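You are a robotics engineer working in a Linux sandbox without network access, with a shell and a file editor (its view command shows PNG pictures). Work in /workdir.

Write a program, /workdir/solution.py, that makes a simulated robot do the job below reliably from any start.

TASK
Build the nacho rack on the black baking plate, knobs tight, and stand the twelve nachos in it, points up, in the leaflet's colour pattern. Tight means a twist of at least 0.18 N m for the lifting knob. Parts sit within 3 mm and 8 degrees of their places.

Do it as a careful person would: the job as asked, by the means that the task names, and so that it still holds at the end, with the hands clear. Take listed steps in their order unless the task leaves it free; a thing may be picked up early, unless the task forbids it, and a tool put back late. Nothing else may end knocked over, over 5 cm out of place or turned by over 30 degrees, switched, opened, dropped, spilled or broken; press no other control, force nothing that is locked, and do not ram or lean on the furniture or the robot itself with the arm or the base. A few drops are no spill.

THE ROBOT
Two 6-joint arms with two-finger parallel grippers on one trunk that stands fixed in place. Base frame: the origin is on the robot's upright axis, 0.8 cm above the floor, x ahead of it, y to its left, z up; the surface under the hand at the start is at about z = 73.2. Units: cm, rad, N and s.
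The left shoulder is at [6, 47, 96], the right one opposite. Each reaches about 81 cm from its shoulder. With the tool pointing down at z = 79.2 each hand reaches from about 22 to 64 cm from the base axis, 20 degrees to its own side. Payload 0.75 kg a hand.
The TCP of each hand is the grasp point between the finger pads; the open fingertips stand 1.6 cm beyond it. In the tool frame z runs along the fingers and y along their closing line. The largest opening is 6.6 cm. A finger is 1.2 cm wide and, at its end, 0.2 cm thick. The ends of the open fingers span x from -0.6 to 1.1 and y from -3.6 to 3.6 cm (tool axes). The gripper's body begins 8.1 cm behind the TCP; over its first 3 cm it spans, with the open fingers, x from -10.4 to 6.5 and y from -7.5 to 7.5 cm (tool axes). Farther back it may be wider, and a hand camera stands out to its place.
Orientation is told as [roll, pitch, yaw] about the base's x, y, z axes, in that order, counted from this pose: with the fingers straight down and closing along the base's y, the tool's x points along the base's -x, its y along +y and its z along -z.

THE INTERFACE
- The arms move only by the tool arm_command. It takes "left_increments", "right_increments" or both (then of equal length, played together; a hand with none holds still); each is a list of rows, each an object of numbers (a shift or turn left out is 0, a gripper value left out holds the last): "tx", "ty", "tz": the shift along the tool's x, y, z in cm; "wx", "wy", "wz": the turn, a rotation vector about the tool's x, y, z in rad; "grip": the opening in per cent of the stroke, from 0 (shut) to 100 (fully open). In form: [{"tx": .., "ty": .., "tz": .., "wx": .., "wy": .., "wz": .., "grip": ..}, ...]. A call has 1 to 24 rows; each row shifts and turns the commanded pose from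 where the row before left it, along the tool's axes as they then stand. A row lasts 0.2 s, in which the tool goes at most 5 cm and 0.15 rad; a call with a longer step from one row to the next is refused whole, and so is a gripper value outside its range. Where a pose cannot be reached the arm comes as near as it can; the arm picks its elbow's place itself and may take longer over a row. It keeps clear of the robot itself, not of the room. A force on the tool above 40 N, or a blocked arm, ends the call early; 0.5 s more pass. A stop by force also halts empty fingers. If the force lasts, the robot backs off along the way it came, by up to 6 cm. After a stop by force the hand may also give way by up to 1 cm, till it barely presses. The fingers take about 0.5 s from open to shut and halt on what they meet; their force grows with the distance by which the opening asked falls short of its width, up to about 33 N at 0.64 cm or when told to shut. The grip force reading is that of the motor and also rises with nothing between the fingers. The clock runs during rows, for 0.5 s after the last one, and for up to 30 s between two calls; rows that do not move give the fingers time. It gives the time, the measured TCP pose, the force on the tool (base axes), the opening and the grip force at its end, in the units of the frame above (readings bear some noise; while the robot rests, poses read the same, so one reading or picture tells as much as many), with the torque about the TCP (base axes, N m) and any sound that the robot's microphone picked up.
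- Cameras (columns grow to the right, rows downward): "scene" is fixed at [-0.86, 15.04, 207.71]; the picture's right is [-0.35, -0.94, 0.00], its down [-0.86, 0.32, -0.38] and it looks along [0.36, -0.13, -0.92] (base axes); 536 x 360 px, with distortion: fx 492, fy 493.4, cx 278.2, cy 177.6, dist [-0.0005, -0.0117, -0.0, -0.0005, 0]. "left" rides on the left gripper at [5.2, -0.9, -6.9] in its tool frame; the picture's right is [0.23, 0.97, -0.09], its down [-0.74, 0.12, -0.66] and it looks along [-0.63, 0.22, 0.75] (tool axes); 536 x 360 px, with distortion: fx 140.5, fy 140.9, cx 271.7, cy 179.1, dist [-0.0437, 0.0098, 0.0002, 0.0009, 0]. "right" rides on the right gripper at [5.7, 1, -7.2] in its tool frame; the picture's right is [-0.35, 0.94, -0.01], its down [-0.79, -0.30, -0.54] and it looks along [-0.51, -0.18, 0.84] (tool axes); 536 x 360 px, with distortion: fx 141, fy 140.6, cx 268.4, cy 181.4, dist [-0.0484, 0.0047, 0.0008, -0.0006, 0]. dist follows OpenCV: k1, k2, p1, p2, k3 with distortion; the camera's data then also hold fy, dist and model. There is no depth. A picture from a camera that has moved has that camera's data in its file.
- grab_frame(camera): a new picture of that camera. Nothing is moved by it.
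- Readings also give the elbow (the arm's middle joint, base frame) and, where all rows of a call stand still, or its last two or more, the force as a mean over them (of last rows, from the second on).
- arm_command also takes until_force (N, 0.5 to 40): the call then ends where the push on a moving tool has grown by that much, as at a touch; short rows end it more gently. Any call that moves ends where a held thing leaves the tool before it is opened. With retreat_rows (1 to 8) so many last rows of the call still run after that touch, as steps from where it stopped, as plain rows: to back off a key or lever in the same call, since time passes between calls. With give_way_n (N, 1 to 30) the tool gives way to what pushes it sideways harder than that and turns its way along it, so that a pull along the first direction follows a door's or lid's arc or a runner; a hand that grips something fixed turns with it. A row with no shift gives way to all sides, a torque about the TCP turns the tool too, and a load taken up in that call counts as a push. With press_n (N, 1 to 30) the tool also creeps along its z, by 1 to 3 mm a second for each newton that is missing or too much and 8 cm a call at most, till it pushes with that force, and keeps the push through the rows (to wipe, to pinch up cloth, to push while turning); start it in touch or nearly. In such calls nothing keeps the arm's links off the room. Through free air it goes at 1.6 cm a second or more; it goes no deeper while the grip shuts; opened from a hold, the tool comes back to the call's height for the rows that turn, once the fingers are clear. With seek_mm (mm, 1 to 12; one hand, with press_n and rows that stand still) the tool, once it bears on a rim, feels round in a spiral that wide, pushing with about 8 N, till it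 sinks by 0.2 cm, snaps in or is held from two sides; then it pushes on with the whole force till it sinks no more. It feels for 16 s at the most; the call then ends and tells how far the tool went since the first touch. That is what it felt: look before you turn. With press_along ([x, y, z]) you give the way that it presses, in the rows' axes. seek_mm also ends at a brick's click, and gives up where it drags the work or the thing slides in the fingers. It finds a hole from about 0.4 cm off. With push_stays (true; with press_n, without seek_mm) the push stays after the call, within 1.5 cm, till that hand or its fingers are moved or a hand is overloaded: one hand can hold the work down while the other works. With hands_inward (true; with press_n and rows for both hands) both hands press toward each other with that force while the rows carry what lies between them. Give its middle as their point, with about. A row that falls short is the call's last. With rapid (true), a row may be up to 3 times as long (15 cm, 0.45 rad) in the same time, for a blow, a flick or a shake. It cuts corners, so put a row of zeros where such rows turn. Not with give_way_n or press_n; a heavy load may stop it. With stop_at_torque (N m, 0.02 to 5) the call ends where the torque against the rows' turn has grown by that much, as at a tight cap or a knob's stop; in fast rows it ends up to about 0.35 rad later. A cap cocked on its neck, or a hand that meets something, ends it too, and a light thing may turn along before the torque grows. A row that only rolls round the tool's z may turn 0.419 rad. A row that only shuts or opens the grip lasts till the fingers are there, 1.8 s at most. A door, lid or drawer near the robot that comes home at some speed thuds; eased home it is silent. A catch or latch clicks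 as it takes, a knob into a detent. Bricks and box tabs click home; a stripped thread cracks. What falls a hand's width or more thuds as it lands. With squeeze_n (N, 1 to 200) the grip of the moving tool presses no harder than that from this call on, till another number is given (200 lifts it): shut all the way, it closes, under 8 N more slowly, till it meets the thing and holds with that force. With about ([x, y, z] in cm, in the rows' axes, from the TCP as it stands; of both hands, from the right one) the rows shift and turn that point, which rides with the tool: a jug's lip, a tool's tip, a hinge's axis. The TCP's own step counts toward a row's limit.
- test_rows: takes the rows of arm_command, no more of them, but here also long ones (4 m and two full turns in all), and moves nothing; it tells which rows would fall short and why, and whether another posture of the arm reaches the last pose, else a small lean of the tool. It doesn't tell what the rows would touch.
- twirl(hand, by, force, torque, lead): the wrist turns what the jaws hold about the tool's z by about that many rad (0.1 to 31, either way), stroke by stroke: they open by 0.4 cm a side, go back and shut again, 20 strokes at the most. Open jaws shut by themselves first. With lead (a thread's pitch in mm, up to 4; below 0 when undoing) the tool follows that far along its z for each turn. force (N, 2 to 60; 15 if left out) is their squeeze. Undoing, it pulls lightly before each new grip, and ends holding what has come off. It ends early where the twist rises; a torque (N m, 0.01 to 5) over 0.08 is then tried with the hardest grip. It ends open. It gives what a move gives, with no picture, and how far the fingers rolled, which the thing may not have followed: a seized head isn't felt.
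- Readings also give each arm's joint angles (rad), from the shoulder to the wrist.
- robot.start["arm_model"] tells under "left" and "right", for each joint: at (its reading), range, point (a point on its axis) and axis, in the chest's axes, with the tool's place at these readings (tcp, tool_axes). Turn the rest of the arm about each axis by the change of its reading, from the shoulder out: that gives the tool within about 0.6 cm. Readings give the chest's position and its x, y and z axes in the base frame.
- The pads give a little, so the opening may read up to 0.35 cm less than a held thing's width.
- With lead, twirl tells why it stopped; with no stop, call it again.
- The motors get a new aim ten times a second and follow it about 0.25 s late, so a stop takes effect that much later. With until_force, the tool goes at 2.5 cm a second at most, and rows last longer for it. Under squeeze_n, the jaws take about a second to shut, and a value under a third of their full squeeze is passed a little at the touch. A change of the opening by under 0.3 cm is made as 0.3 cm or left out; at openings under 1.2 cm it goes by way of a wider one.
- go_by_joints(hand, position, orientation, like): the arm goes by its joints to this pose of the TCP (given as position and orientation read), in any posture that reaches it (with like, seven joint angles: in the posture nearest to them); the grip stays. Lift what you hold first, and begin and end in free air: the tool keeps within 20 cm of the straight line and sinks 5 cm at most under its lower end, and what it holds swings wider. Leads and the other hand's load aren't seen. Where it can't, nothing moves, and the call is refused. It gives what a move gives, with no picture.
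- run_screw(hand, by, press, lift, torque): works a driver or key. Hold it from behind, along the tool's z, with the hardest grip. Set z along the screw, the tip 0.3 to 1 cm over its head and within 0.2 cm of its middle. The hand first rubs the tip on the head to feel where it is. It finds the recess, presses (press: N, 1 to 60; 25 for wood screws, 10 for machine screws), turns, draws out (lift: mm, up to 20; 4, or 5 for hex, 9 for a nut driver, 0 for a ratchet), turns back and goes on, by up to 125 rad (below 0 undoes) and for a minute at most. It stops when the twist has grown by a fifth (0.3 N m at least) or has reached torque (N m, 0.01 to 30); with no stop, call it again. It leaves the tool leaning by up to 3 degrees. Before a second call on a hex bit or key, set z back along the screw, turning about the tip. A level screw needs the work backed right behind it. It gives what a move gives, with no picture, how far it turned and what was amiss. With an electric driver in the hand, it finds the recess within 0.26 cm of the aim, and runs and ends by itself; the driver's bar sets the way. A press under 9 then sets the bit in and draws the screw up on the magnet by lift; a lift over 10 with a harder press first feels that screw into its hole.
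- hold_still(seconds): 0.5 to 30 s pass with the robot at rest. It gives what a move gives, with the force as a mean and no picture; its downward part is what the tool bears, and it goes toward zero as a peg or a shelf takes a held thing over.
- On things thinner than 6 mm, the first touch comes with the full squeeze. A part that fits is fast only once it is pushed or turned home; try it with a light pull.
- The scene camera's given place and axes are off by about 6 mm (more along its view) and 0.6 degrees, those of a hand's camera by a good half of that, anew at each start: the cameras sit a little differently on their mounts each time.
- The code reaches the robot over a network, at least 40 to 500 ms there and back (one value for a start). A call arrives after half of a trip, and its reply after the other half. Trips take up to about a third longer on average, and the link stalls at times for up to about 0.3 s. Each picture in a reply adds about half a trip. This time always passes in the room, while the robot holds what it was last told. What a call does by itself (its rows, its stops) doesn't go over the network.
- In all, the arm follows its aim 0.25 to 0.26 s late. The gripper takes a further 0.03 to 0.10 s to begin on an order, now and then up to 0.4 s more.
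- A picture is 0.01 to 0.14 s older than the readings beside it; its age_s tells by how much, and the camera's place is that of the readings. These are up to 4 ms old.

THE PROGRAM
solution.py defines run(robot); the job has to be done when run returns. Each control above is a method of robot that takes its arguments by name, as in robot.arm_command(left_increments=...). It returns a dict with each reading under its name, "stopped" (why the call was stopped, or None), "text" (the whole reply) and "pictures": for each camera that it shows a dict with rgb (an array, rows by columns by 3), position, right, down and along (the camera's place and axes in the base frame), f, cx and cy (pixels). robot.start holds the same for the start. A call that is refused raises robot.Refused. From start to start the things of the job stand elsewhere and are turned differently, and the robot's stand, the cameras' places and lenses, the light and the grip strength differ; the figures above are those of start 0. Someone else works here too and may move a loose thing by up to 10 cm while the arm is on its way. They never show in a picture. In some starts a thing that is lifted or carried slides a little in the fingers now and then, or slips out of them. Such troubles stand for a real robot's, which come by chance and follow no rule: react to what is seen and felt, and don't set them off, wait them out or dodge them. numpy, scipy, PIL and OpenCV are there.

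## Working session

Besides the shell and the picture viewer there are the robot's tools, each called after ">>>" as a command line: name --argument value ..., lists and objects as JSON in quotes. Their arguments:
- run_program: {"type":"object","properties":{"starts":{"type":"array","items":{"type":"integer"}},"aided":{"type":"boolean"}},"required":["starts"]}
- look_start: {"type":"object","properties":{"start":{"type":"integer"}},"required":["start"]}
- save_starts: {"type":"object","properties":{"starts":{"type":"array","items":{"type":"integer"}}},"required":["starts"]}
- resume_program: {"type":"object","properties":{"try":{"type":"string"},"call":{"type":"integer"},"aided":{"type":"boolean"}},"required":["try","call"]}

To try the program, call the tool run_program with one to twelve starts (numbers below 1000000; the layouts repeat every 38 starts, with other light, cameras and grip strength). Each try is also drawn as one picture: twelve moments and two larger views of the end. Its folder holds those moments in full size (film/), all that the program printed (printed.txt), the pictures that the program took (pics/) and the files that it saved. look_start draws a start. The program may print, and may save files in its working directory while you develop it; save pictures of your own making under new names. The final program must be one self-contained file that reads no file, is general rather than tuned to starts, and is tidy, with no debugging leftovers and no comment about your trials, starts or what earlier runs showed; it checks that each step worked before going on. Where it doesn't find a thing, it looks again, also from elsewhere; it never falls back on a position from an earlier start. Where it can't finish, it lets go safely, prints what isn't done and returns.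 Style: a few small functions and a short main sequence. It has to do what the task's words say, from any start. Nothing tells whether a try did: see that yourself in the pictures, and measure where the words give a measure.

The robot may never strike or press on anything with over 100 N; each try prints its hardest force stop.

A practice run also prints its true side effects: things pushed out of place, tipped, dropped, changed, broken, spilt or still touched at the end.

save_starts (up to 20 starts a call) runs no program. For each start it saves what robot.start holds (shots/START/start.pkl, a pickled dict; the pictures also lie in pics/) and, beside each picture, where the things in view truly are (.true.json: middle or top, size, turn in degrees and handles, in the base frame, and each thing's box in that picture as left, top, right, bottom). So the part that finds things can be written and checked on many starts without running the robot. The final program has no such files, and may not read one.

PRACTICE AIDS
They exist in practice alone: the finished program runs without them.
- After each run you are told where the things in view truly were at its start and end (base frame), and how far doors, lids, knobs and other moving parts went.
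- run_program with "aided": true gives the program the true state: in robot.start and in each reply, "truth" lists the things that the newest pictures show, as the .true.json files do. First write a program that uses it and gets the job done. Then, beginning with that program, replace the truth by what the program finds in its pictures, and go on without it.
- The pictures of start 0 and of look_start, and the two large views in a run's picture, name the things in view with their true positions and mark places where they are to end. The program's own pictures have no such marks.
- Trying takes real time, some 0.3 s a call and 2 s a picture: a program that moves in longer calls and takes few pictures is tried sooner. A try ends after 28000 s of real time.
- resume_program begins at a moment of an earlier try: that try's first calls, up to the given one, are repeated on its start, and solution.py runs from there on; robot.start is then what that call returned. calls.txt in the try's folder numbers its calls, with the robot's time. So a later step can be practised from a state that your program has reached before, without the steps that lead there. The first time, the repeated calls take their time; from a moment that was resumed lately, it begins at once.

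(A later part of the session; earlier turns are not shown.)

```bash
cd /workdir && ls && wc -l src/* exp/* && cat build.sh ed.py
```

```text
build.sh
ed.py
exp
mont.py
pics
runs
shots
sol.py
solution.py
src
start0
tr.py
v
    80 src/a_geometry.py
   134 src/b_shapes.py
   195 src/c_vision.py
    99 src/d_world.py
   117 src/e_arm.py
   106 src/f_scene.py
   113 src/g_find.py
    39 src/h_survey.py
   713 exp/004_start11.pkl
   670 exp/004_start19.pkl
   732 exp/004_start21.pkl
   137 exp/ba.py
    59 exp/base.py
    17 exp/err.py
    27 exp/err2.py
    34 exp/fitfinger.py
    51 exp/fitparts.py
    25 exp/fitshape.py
    14 exp/fric.py
    32 exp/ov.py
     8 exp/plot.py
    25 exp/rect.py
    28 exp/t_find.py
    14 exp/t_joint.py
    27 exp/t_track.py
    31 exp/x_noise.py
     8 exp/x_spy.py
    24 exp/x_survey.py
  3559 total
#!/bin/bash
# usage: build.sh [extra file appended after the sources] ; OUT=file to write elsewhere
cd /workdir; cat src/[a-z]_*.py $@ > ${OUT:-solution.py}
def sub(f,*pairs):
    f='/workdir/'+f; s=open(f).read()
    for a,b in zip(pairs[::2],pairs[1::2]):
        if a not in s: print('NOT FOUND in',f,':',a[:70]); continue
        s=s.replace(a,b)
    open(f,'w').write(s)
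def cut(f,a,b,new):
    """replace from a up to (not including) b; b=None: to the end"""
    f='/workdir/'+f; s=open(f).read(); i=s.index(a); j=len(s) if b is None else s.index(b,i+1)
    open(f,'w').write(s[:i]+new+s[j:])
```

```bash
cd /workdir && cat src/a_geometry.py src/b_shapes.py
```

```text
"""Builds the nacho rack on the baking plate and loads it as the leaflet shows.

Edge models of the parts are matched in every picture. One Kalman filter holds the poses of
the parts together with the errors of the arms and cameras, so looking also calibrates.
Lengths are in cm, angles in rad, and poses are 4 x 4 matrices in the base frame.
"""
import itertools

import cv2
import numpy as np
from numpy.linalg import inv, norm
from scipy.optimize import linear_sum_assignment
from scipy.spatial import ConvexHull, cKDTree
from scipy.spatial.transform import Rotation

DEG = np.pi / 180


class Trouble(Exception):
    """A step did not work."""


# ---------------------------------------------------------------- poses

def shift(x=0.0, y=0.0, z=0.0):
    pose = np.eye(4)
    pose[:3, 3] = x, y, z
    return pose


def turn(x=0.0, y=0.0, z=0.0):
    pose = np.eye(4)
    pose[:3, :3] = cv2.Rodrigues(np.array([x, y, z], float))[0]
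    return pose


def frame(step):
    return shift(*step[:3]) @ turn(*step[3:])


def step_of(pose):
    return np.r_[pose[:3, 3], Rotation.from_matrix(pose[:3, :3]).as_rotvec()]


def apply(pose, points):
    return np.asarray(points) @ pose[:3, :3].T + pose[:3, 3]


def adjoint(pose):
    """Carries a small step in the pose's own axes over to the frame that the pose is given in."""
    axes = pose[:3, :3]
    matrix = np.zeros((6, 6))
    matrix[:3, :3] = matrix[3:, 3:] = axes
    matrix[:3, 3:] = np.cross(pose[:3, 3], axes.T).T
    return matrix


def yaw_of(pose):
    return np.arctan2(pose[1, 0], pose[0, 0])


def downward(x, y, z, yaw=0.0, pitch=0.0):
    """A pose of the tool with its fingers down. At yaw 0 its camera is on the side of -x; pitch lowers the camera."""
    return shift(x, y, z) @ turn(z=yaw * DEG) @ turn(y=(180 - pitch) * DEG)


def off_line(point, a, b):
    """The distance of a point from the stretch between a and b."""
    return norm(a + (b - a) * np.clip((point - a) @ (b - a) / ((b - a) @ (b - a) + 1e-9), 0, 1) - point)


def grid(*axes):
    return np.array(list(itertools.product(*axes)), float)


def spread(xy, z, tilt, yaw):
    """Standard deviations of a pose, from cm and degrees."""
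    return np.array([xy, xy, z, tilt * DEG, tilt * DEG, yaw * DEG])


# ---------------------------------------------------------------- the parts, at nominal size

def box(half_x, half_y, low, high):
    return grid((-half_x, half_x), (-half_y, half_y), (low, high))


def oblong(x, y, half_x, half_y, z):
    return np.array([[x + i * half_x, y + j * half_y, z] for i, j in ((1, 1), (-1, 1), (-1, -1), (1, -1))])


def circle(x, radius, z, count=10):
    angle = np.arange(count) * 2 * np.pi / count
    radius = radius / np.cos(np.pi / count)
    return np.c_[x + radius * np.cos(angle), radius * np.sin(angle), np.full(count, z)]


def edge(a, b, face, other, room, step):
    """Rows of point, outward way, the face's normal, the next face's normal and the room to the next edge."""
    count = max(1, round(norm(b - a) / step))
    out = np.cross(b - a, face) / norm(b - a)
    return [np.r_[a + (b - a) * (i + 0.5) / count, out, face, other, room] for i in range(count)]


def rim(corners, room, step, up=(0, 0, 1)):
    """The edges round an upper face, or round an opening in it where the corners run clockwise."""
    rows = []
    for a, b in zip(corners, np.roll(corners, -1, 0)):
        rows += edge(a, b, up, np.negative(up), room, min(step, max(norm(b - a) / 3, 0.3)))
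    return rows


def outline(corners, room, step):
    """The edges of a convex body, each of which counts where it lies on the silhouette."""
    hull, rows = ConvexHull(corners), []
    for simplex, plane, neighbours in zip(hull.simplices, hull.equations, hull.neighbors):
        for k, other in enumerate(hull.equations[neighbours]):
            if plane[:3] @ other[:3] < 0.9999:
                a, b = corners[np.delete(simplex, k)]
                if np.cross(b - a, plane[:3]) @ (corners[simplex[k]] - a) > 0:
                    a, b = b, a
                rows += edge(a, b, plane[:3], other[:3], room, step)
    return rows


class Shape:
    """Convex bodies, edges to match, and the colour weights whose sum drops outward across an edge."""

    def __init__(self, name, bodies, edges=(), tint=(0, 0, 0), scales=True):
        self.name, self.bodies, self.scales = name, bodies, scales
        self.edges, self.tint = np.array(edges).reshape(-1, 13), np.float32(tint)
        self.planes = [np.unique(ConvexHull(body).equations.round(6), axis=0) for body in bodies]
        self.skins = [np.vstack([body, np.unique(np.array(outline(body, 1, 0.6))[:, :3].round(3), axis=0)])
                      for body in bodies]
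        self.corners = np.vstack(bodies)
        self.middle = (self.corners.min(0) + self.corners.max(0)) / 2
        self.radius = norm(self.corners - self.middle, axis=1).max()

    def distance(self, points):
        """How far points lie outside the bodies, at least; below zero inside."""
        return np.min([(points @ planes[:, :3].T + planes[:, 3]).max(-1) for planes in self.planes], axis=0)


END, ROWS, COLUMNS = 9.9, (5.7, 1.9, -1.9, -5.7), (-5.9, 0.0, 5.9)
PLATE_TOP, RAIL_TOP, BAR_TOP, STUD_TOP, KNOB_TOP, NACHO_TOP = 0.7, 1.6, 0.8, 4.3, 2.8, 4.4
PAGE = shift(z=0.35) @ turn(y=-60 * DEG)
BOARD_SLOTS = [shift(x, y, 0.5) for x, y in grid((-3.6, 3.6), (-4, 0, 4))]


def plate_shape():
    body = np.vstack([box(11.5, 7.8, 0.32, 0.62), box(11.3, 7.6, 0.03, 0.73)])
    posts = [box(0.3, 0.3, PLATE_TOP, top) + (x, y, 0)
             for x in (-END, END) for y, top in ((ROWS[0], 3.4), (0, STUD_TOP), (ROWS[3], 3.4))]
    return Shape("plate", [body] + posts, outline(body, 3, 0.6), (0.6, -1.6, 0.5))


def strip_shape(name, half, top, holes, slots, tint):
    body = box(half, 0.9, 0, top)
    edges = rim(oblong(0, 0, half, 0.9, top), 0.6, 0.6)
    for x, radius in holes:
        edges += rim(circle(x, radius, top)[::-1], radius, 1)
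    for x in slots:
        edges += rim(oblong(x, 0, 2.7, 0.31, top)[::-1], 0.3, 0.9)
    return Shape(name, [body], edges, tint)


def knob_shape():
    head = np.vstack([circle(0, radius, z, 16) for radius, z in ((1.26, 1.6), (1.26, 2.62), (1.08, KNOB_TOP))])
    stem = np.vstack([circle(0, 0.645, z, 12) for z in (0, 1.6)])
    return Shape("knob", [head, stem], outline(head, 1, 0.3) + outline(stem, 1, 0.3), (0.45, -1, 0))


def board_shape():
    body = box(7.5, 6, 0, 1.5)
    return Shape("board", [body], rim(oblong(0, 0, 7.5, 6, 1.5), 2, 0.6), (1, -0.4, -0.3))


def nacho_shape(name, tint):
    body = np.vstack([box(half, 0.11, z, z) for half, z in ((2.43, 0), (2.53, 0.17), (0.1, NACHO_TOP))])[::2]
    return Shape(name, [body], outline(body, 1, 0.2), tint)


def finger_shape(side):
    tip, middle, knuckle, root = (grid(x, side * np.array(y), [z]) for x, y, z in (
        ((-0.15, 0.83), (0, 0.17), 1.53), ((-1.24, 1.44), (0.3, 1.52), -1.5),
        ((-2.6, 3.3), (0.4, 2.9), -4.4), ((-3.7, 3.3), (0.5, 4.0), -8.1)))
    end = np.vstack([tip, middle])
    edges = [row for row in outline(end, 1, 0.15) if row[2] > -1.45]
    return Shape("finger", [end, np.vstack([middle, knuckle, root])], edges, (0, -1, 0), scales=False)


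PLATE, KNOB, BOARD = plate_shape(), knob_shape(), board_shape()
RAIL = strip_shape("rail", 10.8, RAIL_TOP, ((-END, 0.29), (END, 0.29)), COLUMNS, (0.5, -0.1, 0.3))
BAR = strip_shape("bar", 6.8, BAR_TOP, ((ROWS[3], 0.29), (0, 0.34), (ROWS[0], 0.29)), (), (0.6, -0.5, 0.6))
NACHOS = (nacho_shape("red nacho", (0.45, -1, 0)), nacho_shape("green nacho", (-0.5, 0.9, -1.1)),
          nacho_shape("yellow nacho", (-0.35, 1, -1.3)))
FINGERS = {side: finger_shape(side) for side in (1, -1)}
LEAFLET = Shape("leaflet", [np.vstack([apply(PAGE, oblong(16, 0, 16, 22, 0)), oblong(10, 0, 10, 22, 0)])], scales=False)
PALM = Shape("palm", [box(3.4, 6, -20, -8.1)], scales=False)


# The middle and the width of each colour, as the logarithms of red / green, blue / green and brightness.
TABLE_COLOUR = (-0.23, -0.22, 0), (0.06, 0.07, 0.7)
COLOURS = {
    PLATE: ((-0.11, -0.08, -0.6), (0.1, 0.12, 0.38)),
    BOARD: ((0.11, -0.43, 0.08), (0.14, 0.2, 0.45)),
    RAIL: ((-0.1, -0.13, 0.38), (0.1, 0.12, 0.35)),
    BAR: ((-0.11, -0.09, 0.3), (0.095, 0.11, 0.55)),
    KNOB: ((0.78, -0.3, 0.15), (0.3, 0.4, 0.5)),
    NACHOS[0]: ((0.6, -0.1, -0.35), (0.27, 0.28, 0.5)),
    NACHOS[1]: ((-0.23, -0.69, -0.35), (0.13, 0.25, 0.6)),
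    NACHOS[2]: ((0.08, -0.74, -0.1), (0.12, 0.17, 0.6)),
}
```

```bash
cd /workdir && cat src/c_vision.py src/d_world.py
```

```text
# ---------------------------------------------------------------- pictures

def camera_pose(picture):
    pose = shift(*picture["position"])
    u, _, v = np.linalg.svd(np.stack([picture["right"], picture["down"], picture["along"]], 1))
    pose[:3, :3] = u @ v
    return pose


class View:
    """A picture, with its colours balanced on the table's green."""

    def __init__(self, picture):
        self.picture = picture
        self.rgb = cv2.GaussianBlur(np.float32(picture["rgb"]), (0, 0), 0.6)
        self.size = np.array(self.rgb.shape[1::-1])
        self.pose = camera_pose(picture)

    def project(self, points):
        """Pixels of points in the camera's frame; those outside the lens' field go far off."""
        lens = self.picture
        k1, k2, p1, p2, k3 = lens["dist"]
        depth = np.maximum(points[..., 2], 1e-3)
        x, y = points[..., 0] / depth, points[..., 1] / depth
        r = x * x + y * y
        gain = 1 + r * (k1 + r * (k2 + r * k3))
        u = lens["f"] * (x * gain + 2 * p1 * x * y + p2 * (r + 2 * x * x)) + lens["cx"]
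        v = lens["fy"] * (y * gain + p1 * (r + 2 * y * y) + 2 * p2 * x * y) + lens["cy"]
        sound = (r < 6) & (1 + r * (3 * k1 + r * (5 * k2 + 7 * r * k3)) > 0.3)
        return np.where(sound[..., None], np.stack([u, v], -1), -1000.0)

    def pixels(self, points):
        return self.project(apply(inv(self.pose), points))

    def cover(self, nodes, above=0):
        """A mask of the pixels that the nodes' bodies cover, as far as they are above a height."""
        mask = np.zeros(self.size[::-1], np.uint8)
        for node in nodes:
            for skin in node.shape.skins:
                points = apply(node.pose, skin * node.size)
                pixels = self.pixels(points[points[:, 2] > above])
                pixels = np.int32(pixels[pixels[:, 0] > -1000] + 0.5)
                if len(pixels):
                    cv2.fillConvexPoly(mask, cv2.convexHull(pixels), 1)
        return cv2.dilate(mask, np.ones((3, 3)))

    def shows(self, pixels, cover):
        u, v = np.moveaxis(np.int32(pixels + 0.5).clip(0, self.size - 1), -1, 0)
        return self.within(pixels) & (cover[v, u] == 0)

    def within(self, pixels, border=3):
        return ((pixels >= border) & (pixels < self.size - 1 - border)).all(-1)

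    def sample(self, pixels):
        return cv2.remap(self.rgb, np.float32(pixels), None, cv2.INTER_LINEAR, borderMode=cv2.BORDER_REPLICATE)

    def likeness(self, pixels, colour):
        red, green, blue = np.moveaxis(np.log(self.sample(pixels) + 0.03), -1, 0)
        features = red - green, blue - green, np.maximum(np.maximum(red, green), blue)
        return 1 / (1 + sum(((value - mean) / width) ** 2 for value, mean, width in zip(features, *colour)) ** 3)

    def balance(self, pixels):
        colours = self.sample(pixels[None])[0] + 1
        colours = colours[colours[:, 1] > 30]
        if len(colours) < 20:
            self.rgb /= 110
            return
        green = colours[:, 1] / colours[:, 0] + 0.3 * np.minimum(colours[:, 1] / colours[:, 2], 1.4)
        low, high = np.percentile(green, (55, 92))
        table = np.median(colours[(green >= low) & (green <= high)], axis=0)
        self.rgb *= np.float32((0.78, 1.0, 0.8)) / table


def crossed(planes, eye, points):
    """Which of the lines from the eye to the points pass through a convex body."""
    start = planes[:, :3] @ eye + planes[:, 3]
    rate = (points - eye) @ planes[:, :3].T
    at = -start / np.where(abs(rate) < 1e-9, 1e-9, rate)
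    enter = np.where(rate <= -1e-9, at, 0).max(1)
    leave = np.where(rate > -1e-9, at, 1).min(1)
    return np.maximum(enter, 0) < np.minimum(leave, 1)


class Match:
    """Fits a shape's edges to a view, near a pose and within that pose's covariance.

    The result is a step in the shape's own axes, followed by a change of scale.
    """
    ACROSS = np.arange(-3.5, 3.6, 0.5)
    STIFF = np.diag((1, 1, 1, 1e6, 1e6, 1e6, 1e6))

    def __init__(self, view, node, covariance, hidden):
        self.view, self.shape, self.start, self.scale, self.hidden = view, node.shape, node.pose, node.size, hidden
        self.step, self.bloom, self.quality, self.count, self.doubt = np.zeros(7), 0.0, 0.0, 0, 0.0
        self.covariance = covariance + 1e-10 * np.eye(7)
        self.prior = inv(self.covariance)
        if self.choose_edges():
            self.search(1.0)
            self.search(0.25)
        for width in (1.2, 0.7, 0.45):
            if (width < 1 or self.choose_edges()) and self.count:
                self.refine(width)

    @property
    def pose(self):
        return self.start @ frame(self.step[:6])

    def evidence(self, covariance):
        """The log likelihood of the edges found, had the pose this covariance."""
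        widened = np.eye(7) + self.information @ covariance
        return (self.pull @ covariance @ np.linalg.solve(widened, self.pull) - np.linalg.slogdet(widened)[1]) / 2

    def choose_edges(self):
        rows = self.shape.edges
        sight = (inv(self.pose) @ self.view.pose)[:3, 3] - rows[:, :3] * self.scale
        self.rows = rows[((sight * rows[:, 6:9]).sum(1) > 0) & ((sight * rows[:, 9:12]).sum(1) < 0)]
        pixels, _, _, room = self.lay_out()
        inside = self.view.within(pixels)
        self.rows = self.rows[inside & (room > 1.2)]
        self.rows = self.rows[~self.hidden(apply(self.pose, self.rows[:, :3] * self.scale))]
        self.share = len(self.rows) / max(1, (~inside | (room > 1.2)).sum())
        self.count = len(self.rows) if len(self.rows) >= 8 else 0
        return self.count

    def lay_out(self):
        """The edges' pixels, their outward normals, how a step moves them and their room in pixels."""
        rows, size, project = self.rows, self.scale + self.step[6], self.view.project
        seen = inv(self.view.pose) @ self.pose
        points = apply(seen, rows[:, :3] * size)
        pixels = project(points)
        rate = (project(points[:, None] + 1e-3 * seen[:3, :3].T) - pixels[:, None]) * 1e3
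        along = np.einsum("nij,ni->nj", rate, np.cross(rows[:, 6:9], rows[:, 3:6]))
        normal = along[:, ::-1] * (-1, 1) / (norm(along, axis=1)[:, None] + 1e-9)
        slope = np.einsum("nij,nj->ni", rate, normal)
        moves = np.c_[slope, np.cross(rows[:, :3] * size, slope), (rows[:, :3] * slope).sum(1)]
        is_rim = (rows[:, 6:9] * rows[:, 9:12]).sum(1) < -0.999
        room = rows[:, 12] * np.where(is_rim, abs((slope * rows[:, 3:6]).sum(1)), norm(slope, axis=1))
        return pixels, normal, moves, room

    def drops(self, pixels, normal, across):
        """How much the shape's colour falls off at distances across each edge."""
        line = pixels[:, None] + across[:, None] * normal[:, None]
        side = (normal[:, ::-1] * (-1, 1))[:, None]
        level = sum(self.view.sample(line + k * side) for k in (-1, 0, 1)) @ self.shape.tint / 3
        return -np.gradient(level, across, axis=1)

    def search(self, share):
        """Looks through a wide uncertainty with ever narrower clouds of trial steps."""
        pixels, normal, moves, _ = self.lay_out()
        cloud = self.covariance * share ** 2
        doubt = np.percentile(np.sqrt(((moves @ cloud) * moves).sum(1)), 90)
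        self.doubt = max(self.doubt, doubt)
        if doubt < 0.8:
            return
        span = int(min(3 * doubt + 4, 70))
        score = np.tanh(self.drops(pixels, normal, np.arange(-span, span + 1.0)) / 0.1).clip(0) ** 2
        chance, mean, weight = np.random.default_rng(0), np.zeros(7), self.worth(moves)
        starts = np.arange(len(score)) * score.shape[1]
        for blur in np.geomspace(max(doubt / 4, 1.0), 0.8, 4 if doubt < 3 else 9):
            soft = cv2.GaussianBlur(score, (2 * int(3 * blur) + 1, 1), blur).ravel() * np.sqrt(blur)
            steps = mean + chance.standard_normal((500, 7)) @ np.linalg.cholesky(cloud).T
            at = np.int32(steps @ moves.T + span + 0.5).clip(0, 2 * span)
            whole = steps + self.step
            worth = 60 * soft[starts + at] @ weight - 0.5 * ((whole @ self.prior) * whole).sum(1)
            best = steps[np.argsort(-worth)[:40]]
            mean, cloud = best[:10].mean(0), 0.8 * np.cov(best.T) + 0.2 * cloud
        self.step += mean

    def worth(self, moves):
        """Weights that favour the few edges which alone fix a direction, such as a rail's ends."""
        leverage = ((moves @ inv(moves.T @ moves + self.STIFF)) * moves).sum(1) ** 0.6
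        return leverage / leverage.sum()

    def refine(self, width):
        pixels, normal, moves, _ = self.lay_out()
        drop = self.drops(pixels, normal, self.ACROSS)
        before, here, after = drop[:, :-2], drop[:, 1:-1], drop[:, 2:]
        peaks = here * (here >= before) * (here > after) * np.exp(-0.5 * (self.ACROSS[1:-1] / (2.5 * width)) ** 2)
        at = np.arange(len(drop)), peaks.argmax(1)
        bend = np.maximum(2 * here[at] - before[at] - after[at], 1e-6)
        offset = self.ACROSS[1:-1][at[1]] + 0.25 * (after[at] - before[at]) / bend
        clear = ((here[at] * (peaks[at] > 0) - 0.025) / 0.035).clip(0, 1)
        aim = offset + moves @ self.step
        for _ in range(3):
            weight = clear / (1 + ((aim - moves @ self.step - self.bloom) / width) ** 2) ** 2
            weight = weight / (0.3 ** 2 * (1 + weight.sum() / 40))
            common = weight / (weight.sum() + 1 / 0.25 ** 2)
            lever = (moves - common @ moves).T * weight
            self.information, self.pull = lever @ moves, lever @ aim
            self.step = np.linalg.solve(self.information + self.prior, self.pull)
            self.bloom = np.clip(common @ (aim - moves @ self.step), -0.5, 0.7)
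        self.fits = clear * (abs(aim - moves @ self.step - self.bloom) < 0.8)
        self.quality = self.fits @ self.worth(moves)


# ---------------------------------------------------------------- the filter

class Node:
    """A frame whose place on its parent is estimated, with or without a shape."""

    def __init__(self, world, parent, local, doubt, shape=None):
        self.world, self.shape, self.joint = world, shape, np.eye(4)
        self.span = world.free_spans.pop()
        self.misses, self.sightings, self.seat = 0, 0, None
        self.put(parent, local, doubt)

    @property
    def pose(self):
        return (self.parent.pose if self.parent else np.eye(4)) @ self.joint @ self.local

    @property
    def size(self):
        return self.world.scale if self.shape.scales else 1.0

    @property
    def middle(self):
        return apply(self.pose, self.shape.middle * self.size)

    def distance(self, points):
        return self.shape.distance(apply(inv(self.pose), points) / self.size) * self.size

    def lever(self, at):
        """How the filter's state moves this frame, as a step of the pose `at` fixed to it."""
        rows = self.parent.lever(at) if self.parent else np.zeros((6, len(self.world.covariance)))
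        rows[:, self.span] = adjoint(inv(at) @ self.pose)
        return rows

    def put(self, parent, local, doubt):
        """Forgets where the frame was, and sets it on a parent."""
        self.parent, self.local = parent, local
        self.fade(np.zeros(6), doubt)

    def fade(self, kept, doubt):
        """Keeps a share of each error and adds a fresh doubt."""
        covariance = self.world.covariance
        covariance[self.span] *= np.asarray(kept)[:, None]
        covariance[:, self.span] *= kept
        self.loosen(np.diag(np.square(doubt)))

    def loosen(self, covariance):
        self.world.covariance[self.span, self.span] += covariance

    def hand_to(self, parent):
        """Changes the parent and keeps the pose, with all that is known of it."""
        pose, covariance = self.pose, self.world.covariance
        rows = self.lever(pose) - parent.lever(pose)
        covariance[self.span] = rows @ covariance
        covariance[:, self.span] = covariance @ rows.T
        self.parent, self.local = parent, inv(parent.pose) @ pose


class Filter:
    """The joint estimate of all frames, with the parts' common scale as its last entry."""
    ROOM = 56

    def __init__(self):
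        self.nodes, self.scale = [], 1.0
        self.free_spans = [slice(6 * k, 6 * k + 6) for k in range(self.ROOM)]
        self.covariance = np.diag(np.r_[np.zeros(6 * self.ROOM), 0.05 ** 2])

    def add(self, parent, local, doubt, shape=None):
        self.nodes.append(Node(self, parent, local, doubt, shape))
        return self.nodes[-1]

    def remove(self, node):
        self.nodes.remove(node)
        self.free_spans.append(node.span)

    def save(self):
        return self.scale, self.covariance.copy(), {node: node.local for node in self.nodes}

    def restore(self, saved):
        self.scale, self.covariance, places = saved
        for node, local in places.items():
            node.local = local

    def relation(self, node, other):
        """How the state moves a node against another and changes its size, and the covariance of both."""
        pose = node.pose
        rows = np.vstack([node.lever(pose) - other.lever(pose), np.zeros(len(self.covariance))])
        rows[6, -1] = node.shape.scales
        return rows, rows @ self.covariance @ rows.T

    def update(self, rows, information, pull):
        cross = self.covariance @ rows.T
        gain = cross @ inv(np.eye(len(rows)) + information @ rows @ cross)
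        self.covariance -= gain @ information @ cross.T
        self.covariance += (self.covariance.T - self.covariance) / 2
        change = gain @ pull
        self.scale += change[-1]
        for node in self.nodes:
            node.local = node.local @ frame(change[node.span])
```

```bash
cd /workdir && cat src/e_arm.py src/f_scene.py
```

```text
# ---------------------------------------------------------------- the arms

UPPER_ARM, FOREARM, WRIST = (5.955, 0, 30), 30, 19.97
BACKLASH, SAG = np.array([1.5, 13, 6, 3, 2.5, 1.2]) / 1000, np.array([0, 10, 0, 0, 0, 0]) / 1000
WOBBLE = spread(0.04, 0.04, 0.12, 0.12)


class Arm:
    """An arm's chain of frames, each with its estimated error, and its last readings."""

    def __init__(self, world, name, start):
        self.world, self.name, self.side = world, name, 1 if name == "left" else -1
        self.shoulder = np.array([6, 47 * self.side, 96.0])
        self.reading = self.command = self.told_pose(start)
        self.mount = inv(self.reading) @ camera_pose(start["pictures"][name])
        self.links = [world.add(None, shift(*self.shoulder), (0.6, 0.3, 0.3, 0.001, 0.001, 0.001))]
        for axis, doubt in zip((5, 4, 4, 5, 4, 5), (0.6, 0.6, 0.6, 1.5, 1.5, 3)):
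            self.links.append(world.add(self.links[-1], np.eye(4), np.eye(6)[axis] * doubt * DEG))
        self.tool = world.add(self.links[-1], np.eye(4), WOBBLE, PALM)
        self.tool.joint = shift(z=WRIST)
        self.camera = world.add(self.tool, self.mount, spread(0.3, 0.3, 0.4, 0.4))
        self.fingers = [world.add(self.tool, np.eye(4), (0, 0.02, 0, 0, 0, 0), FINGERS[side]) for side in (1, -1)]
        self.read(start)

    def told_pose(self, reply):
        pose = shift(*reply[self.name + "_position"])
        pose[:3, :3] = Rotation.from_euler("xyz", reply[self.name + "_orientation"]).as_matrix() * (-1, 1, -1)
        return pose

    def read(self, reply):
        self.force = np.array(reply[self.name + "_ft_force"])
        self.stand(self.told_pose(reply), reply[self.name + "_width"])

    def stand(self, reading, width):
        """Sets the chain to a reading. The tool's own small error is renewed the more, the farther it has moved."""
        kept = np.exp(-norm(step_of(inv(self.reading) @ reading) / (40, 40, 40, 2, 2, 2)))
        self.tool.local = frame(step_of(self.tool.local) * kept)
        self.tool.fade(np.full(6, kept), WOBBLE * np.sqrt(1 - kept ** 2))
        self.reading, self.width = reading, width
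        for link, joint in zip(self.links[1:], self.joint_frames(self.angles(reading))):
            link.joint = joint
        for finger, side in zip(self.fingers, (1, -1)):
            finger.joint = shift(y=side * width / 2)

    @staticmethod
    def joint_frames(q):
        return (turn(z=q[0]), turn(y=q[1]), shift(*UPPER_ARM) @ turn(y=q[2]),
                shift(z=FOREARM) @ turn(z=q[3]), turn(y=q[4]), turn(z=q[5]))

    def pose_of(self, angles):
        return np.linalg.multi_dot([shift(*self.shoulder), *self.joint_frames(angles), shift(z=WRIST)])

    def wrist(self, pose):
        return pose[:3, 3] - WRIST * pose[:3, 2] - self.shoulder

    def angles(self, pose):
        """The joint angles that give a pose, or that stretch toward it."""
        x, y, z = wrist = self.wrist(pose)
        upper, crook = norm(UPPER_ARM), np.arctan2(UPPER_ARM[0], UPPER_ARM[2])
        far = min(norm(wrist), upper + FOREARM - 1e-6)
        rise = np.arccos((upper ** 2 + far ** 2 - FOREARM ** 2) / (2 * upper * far))
        bend = np.arccos((far ** 2 - upper ** 2 - FOREARM ** 2) / (2 * upper * FOREARM))
        q = np.arctan2(y, x), np.arctan2(np.hypot(x, y), z) - rise - crook, bend + crook
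        m = (turn(z=q[0]) @ turn(y=q[1] + q[2])).T @ pose
        return np.r_[q, np.arctan2(m[1, 2], m[0, 2]), np.arccos(m[2, 2]), np.arctan2(m[2, 1], -m[2, 0])]

    def angles_for(self, pose):
        """The joint readings at which the tool truly has a pose."""
        angles = self.angles(pose)
        for _ in range(3):
            chain = [joint @ link.local for joint, link in zip(self.joint_frames(angles), self.links[1:])]
            true = np.linalg.multi_dot([self.links[0].pose, *chain, self.tool.joint @ self.tool.local])
            angles = self.angles(self.pose_of(angles) @ inv(true) @ pose)
        return angles

    @property
    def slack(self):
        """How far each joint's command is ahead of the joint."""
        return self.angles(self.command) + SAG - self.angles(self.reading)

    def anchor(self, slack):
        self.command = self.pose_of(self.angles(self.reading) + slack - SAG)

    def line(self, start, end, pace):
        """Poses on the straight way between two postures, with the wrist turning as its joints allow."""
        a, b = self.pose_of(start)[:3, 3], self.pose_of(end)[:3, 3]
        for count in itertools.count(int(norm(b - a) / pace) + 1):
            poses = [self.pose_of(angles) for angles in np.linspace(start, end, count + 1)]
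            for pose, point in zip(poses, np.linspace(a, b, count + 1)):
                pose[:3, 3] = point
            if all(norm(step_of(inv(p) @ q)[3:]) < 0.145 for p, q in zip(poses, poses[1:])):
                return poses[1:]

    def rows(self, path):
        steps = [step_of(inv(a) @ b) for a, b in zip([self.command] + path, path)]
        self.command = path[-1]
        return [dict(zip(("tx", "ty", "tz", "wx", "wy", "wz"), step.round(6).tolist())) for step in steps]

    def move(self, *poses, pace=4.0, free=True, **options):
        """Takes the tool through true poses, and takes up each joint's backlash first."""
        stops = [self.angles(self.reading)] + [self.angles_for(pose) for pose in poses]
        slack, path = self.slack.clip(-BACKLASH, BACKLASH), []
        for start, end in zip(stops, stops[1:]):
            slack = np.where(abs(end - start) > 0.0005, np.sign(end - start) * BACKLASH, slack)
            path += self.line(self.angles((path or [self.command])[-1]), start + slack - SAG, 4)
            path += self.line(start + slack - SAG, end + slack - SAG, pace)
        stopped = self.world.drive({self: path + path[-1:]}, **options)
        if free and not stopped:
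            moved = self.angles(self.reading) - stops[-2]
            self.anchor(np.where(abs(moved) > 0.001, np.sign(moved) * BACKLASH, self.slack.clip(-BACKLASH, BACKLASH)))
        return stopped

    def grip(self, width, **options):
        rows = [{"grip": float(np.clip(width / 0.066, 0, 100))}]
        self.world.call(self.world.robot.arm_command, **{self.name + "_increments": rows}, **options)


# ---------------------------------------------------------------- what lies on the table

IN_SLOT = (0.1, 0.03, 0.02, 2 * DEG, 0.3 * DEG, 0.7 * DEG)
PLAY_LYING = np.diag(spread(0.7, 0, 0, 6) ** 2)
PLAY_SEATED = np.diag(spread(0.2, 0.3, 5, 3) ** 2)
PLAY_HELD = np.diag(np.square((0.5, 0.04, 0.4, 1.5 * DEG, 8 * DEG, 0.7 * DEG)))


class World(Filter):
    """The arms and the things, kept up to date from pictures."""

    def __init__(self, robot):
        super().__init__()
        self.robot = robot
        self.table = self.add(None, shift(z=74), (0, 0, 0.8, 0, 0, 0))
        self.arms = [Arm(self, name, robot.start) for name in ("left", "right")]

    def call(self, control, **arguments):
        reply = control(**arguments)
        for arm in self.arms:
            arm.read(reply)
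        return reply

    def drive(self, paths, **options):
        """Leads the arms' commands through lists of poses. Tells why that was stopped, if it was."""
        rows = {arm.name + "_increments": arm.rows(path) for arm, path in paths.items()}
        for first in range(0, max(map(len, rows.values())), 24):
            part = {name: steps[first:first + 24] for name, steps in rows.items()}
            stopped = self.call(self.robot.arm_command, **part, **options)["stopped"]
            if stopped:
                for arm in paths:
                    arm.anchor(np.zeros(6))
                return stopped
        return None

    def shoot(self, arm):
        return self.new_view(arm, self.robot.grab_frame(camera=arm.name)["pictures"][arm.name])

    def all(self, *shapes):
        return [node for shape in shapes for node in self.nodes if node.shape is shape]

    @property
    def things(self):
        return self.all(*COLOURS)

    def sized(self, pose):
        return shift(*pose[:3, 3] * (self.scale - 1)) @ pose

    def play(self, thing):
        """The covariance of the ways in which a thing can come to shift."""
        if thing.parent.shape is PALM:
            carry = adjoint(inv(thing.local))
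            return carry @ PLAY_HELD @ carry.T * thing.shape.scales
        return PLAY_LYING if thing.parent is self.table else PLAY_SEATED

    def new_view(self, arm, picture):
        view = View(picture)
        view.arm, view.stance, view.matches = arm, (view.pose @ inv(arm.mount), arm.width), {}
        self.enter(view)
        ground = view.pixels(apply(self.table.pose, grid(range(28, 62), range(-38, 48), [0])))
        view.balance(ground[view.shows(ground, view.cover(arm.fingers))])
        return view

    def enter(self, view):
        """Puts a view's arm as it stood for that picture."""
        view.arm.stand(*view.stance)
        view.pose = view.arm.camera.pose

    def see(self, view, things=None, keen=()):
        """Matches whatever has not yet been matched in a view; things in `keen` are sought more widely."""
        self.enter(view)
        for node in view.arm.fingers + (things or self.things):
            near = norm(node.middle - view.pose[:3, 3]) < min(50, 17 * node.shape.radius)
            if near and not (node in view.matches and view.matches[node].taken):
                view.matches[node] = self.track(view, node, node in keen)
                view.pose = view.arm.camera.pose

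    def screen(self, view, node):
        """A function that tells which points of a node are hidden from a view."""
        eye, middle, bodies = view.pose[:3, 3], node.middle, []
        for other in self.nodes:
            if other.shape and off_line(other.middle, eye, middle) < other.shape.radius + node.shape.radius + 1:
                into = np.diag([1 / other.size] * 3 + [1]) @ inv(other.pose)
                bodies += [(into, planes + (0, 0, 0, 0.04 if other is node else -0.09)) for planes in other.shape.planes]

        def hidden(points, beyond=0.3):
            points = points + beyond * (eye - points) / norm(eye - points, axis=1)[:, None]
            return np.any([crossed(planes, apply(into, eye), apply(into, points)) for into, planes in bodies], axis=0)
        return hidden

    def track(self, view, node, keen):
        rows, sure = self.relation(node, view.arm.camera)
        play, hidden = np.pad(self.play(node), (0, 1)), self.screen(view, node)
        match = Match(view, node, 2 * sure + 0.01 * play, hidden)
        if match.count and (keen or match.quality < 0.5):
            wide = Match(view, node, 2 * sure + play, hidden)
            if wide.quality > max(0.6, match.quality + 0.03) and wide.share > 0.3:
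                match = wide
        match.taken = match.quality > np.interp(match.doubt, (1, 8), (0.45, 0.75)) and match.share > np.interp(match.doubt, (1, 8), (0.1, 0.5))
        if match.taken:
            if match.quality > 0.6 and match.evidence(sure + play) > match.evidence(sure) + 5:
                node.loosen(play[:6, :6])
            self.update(rows, match.information, match.pull)
        return match
```

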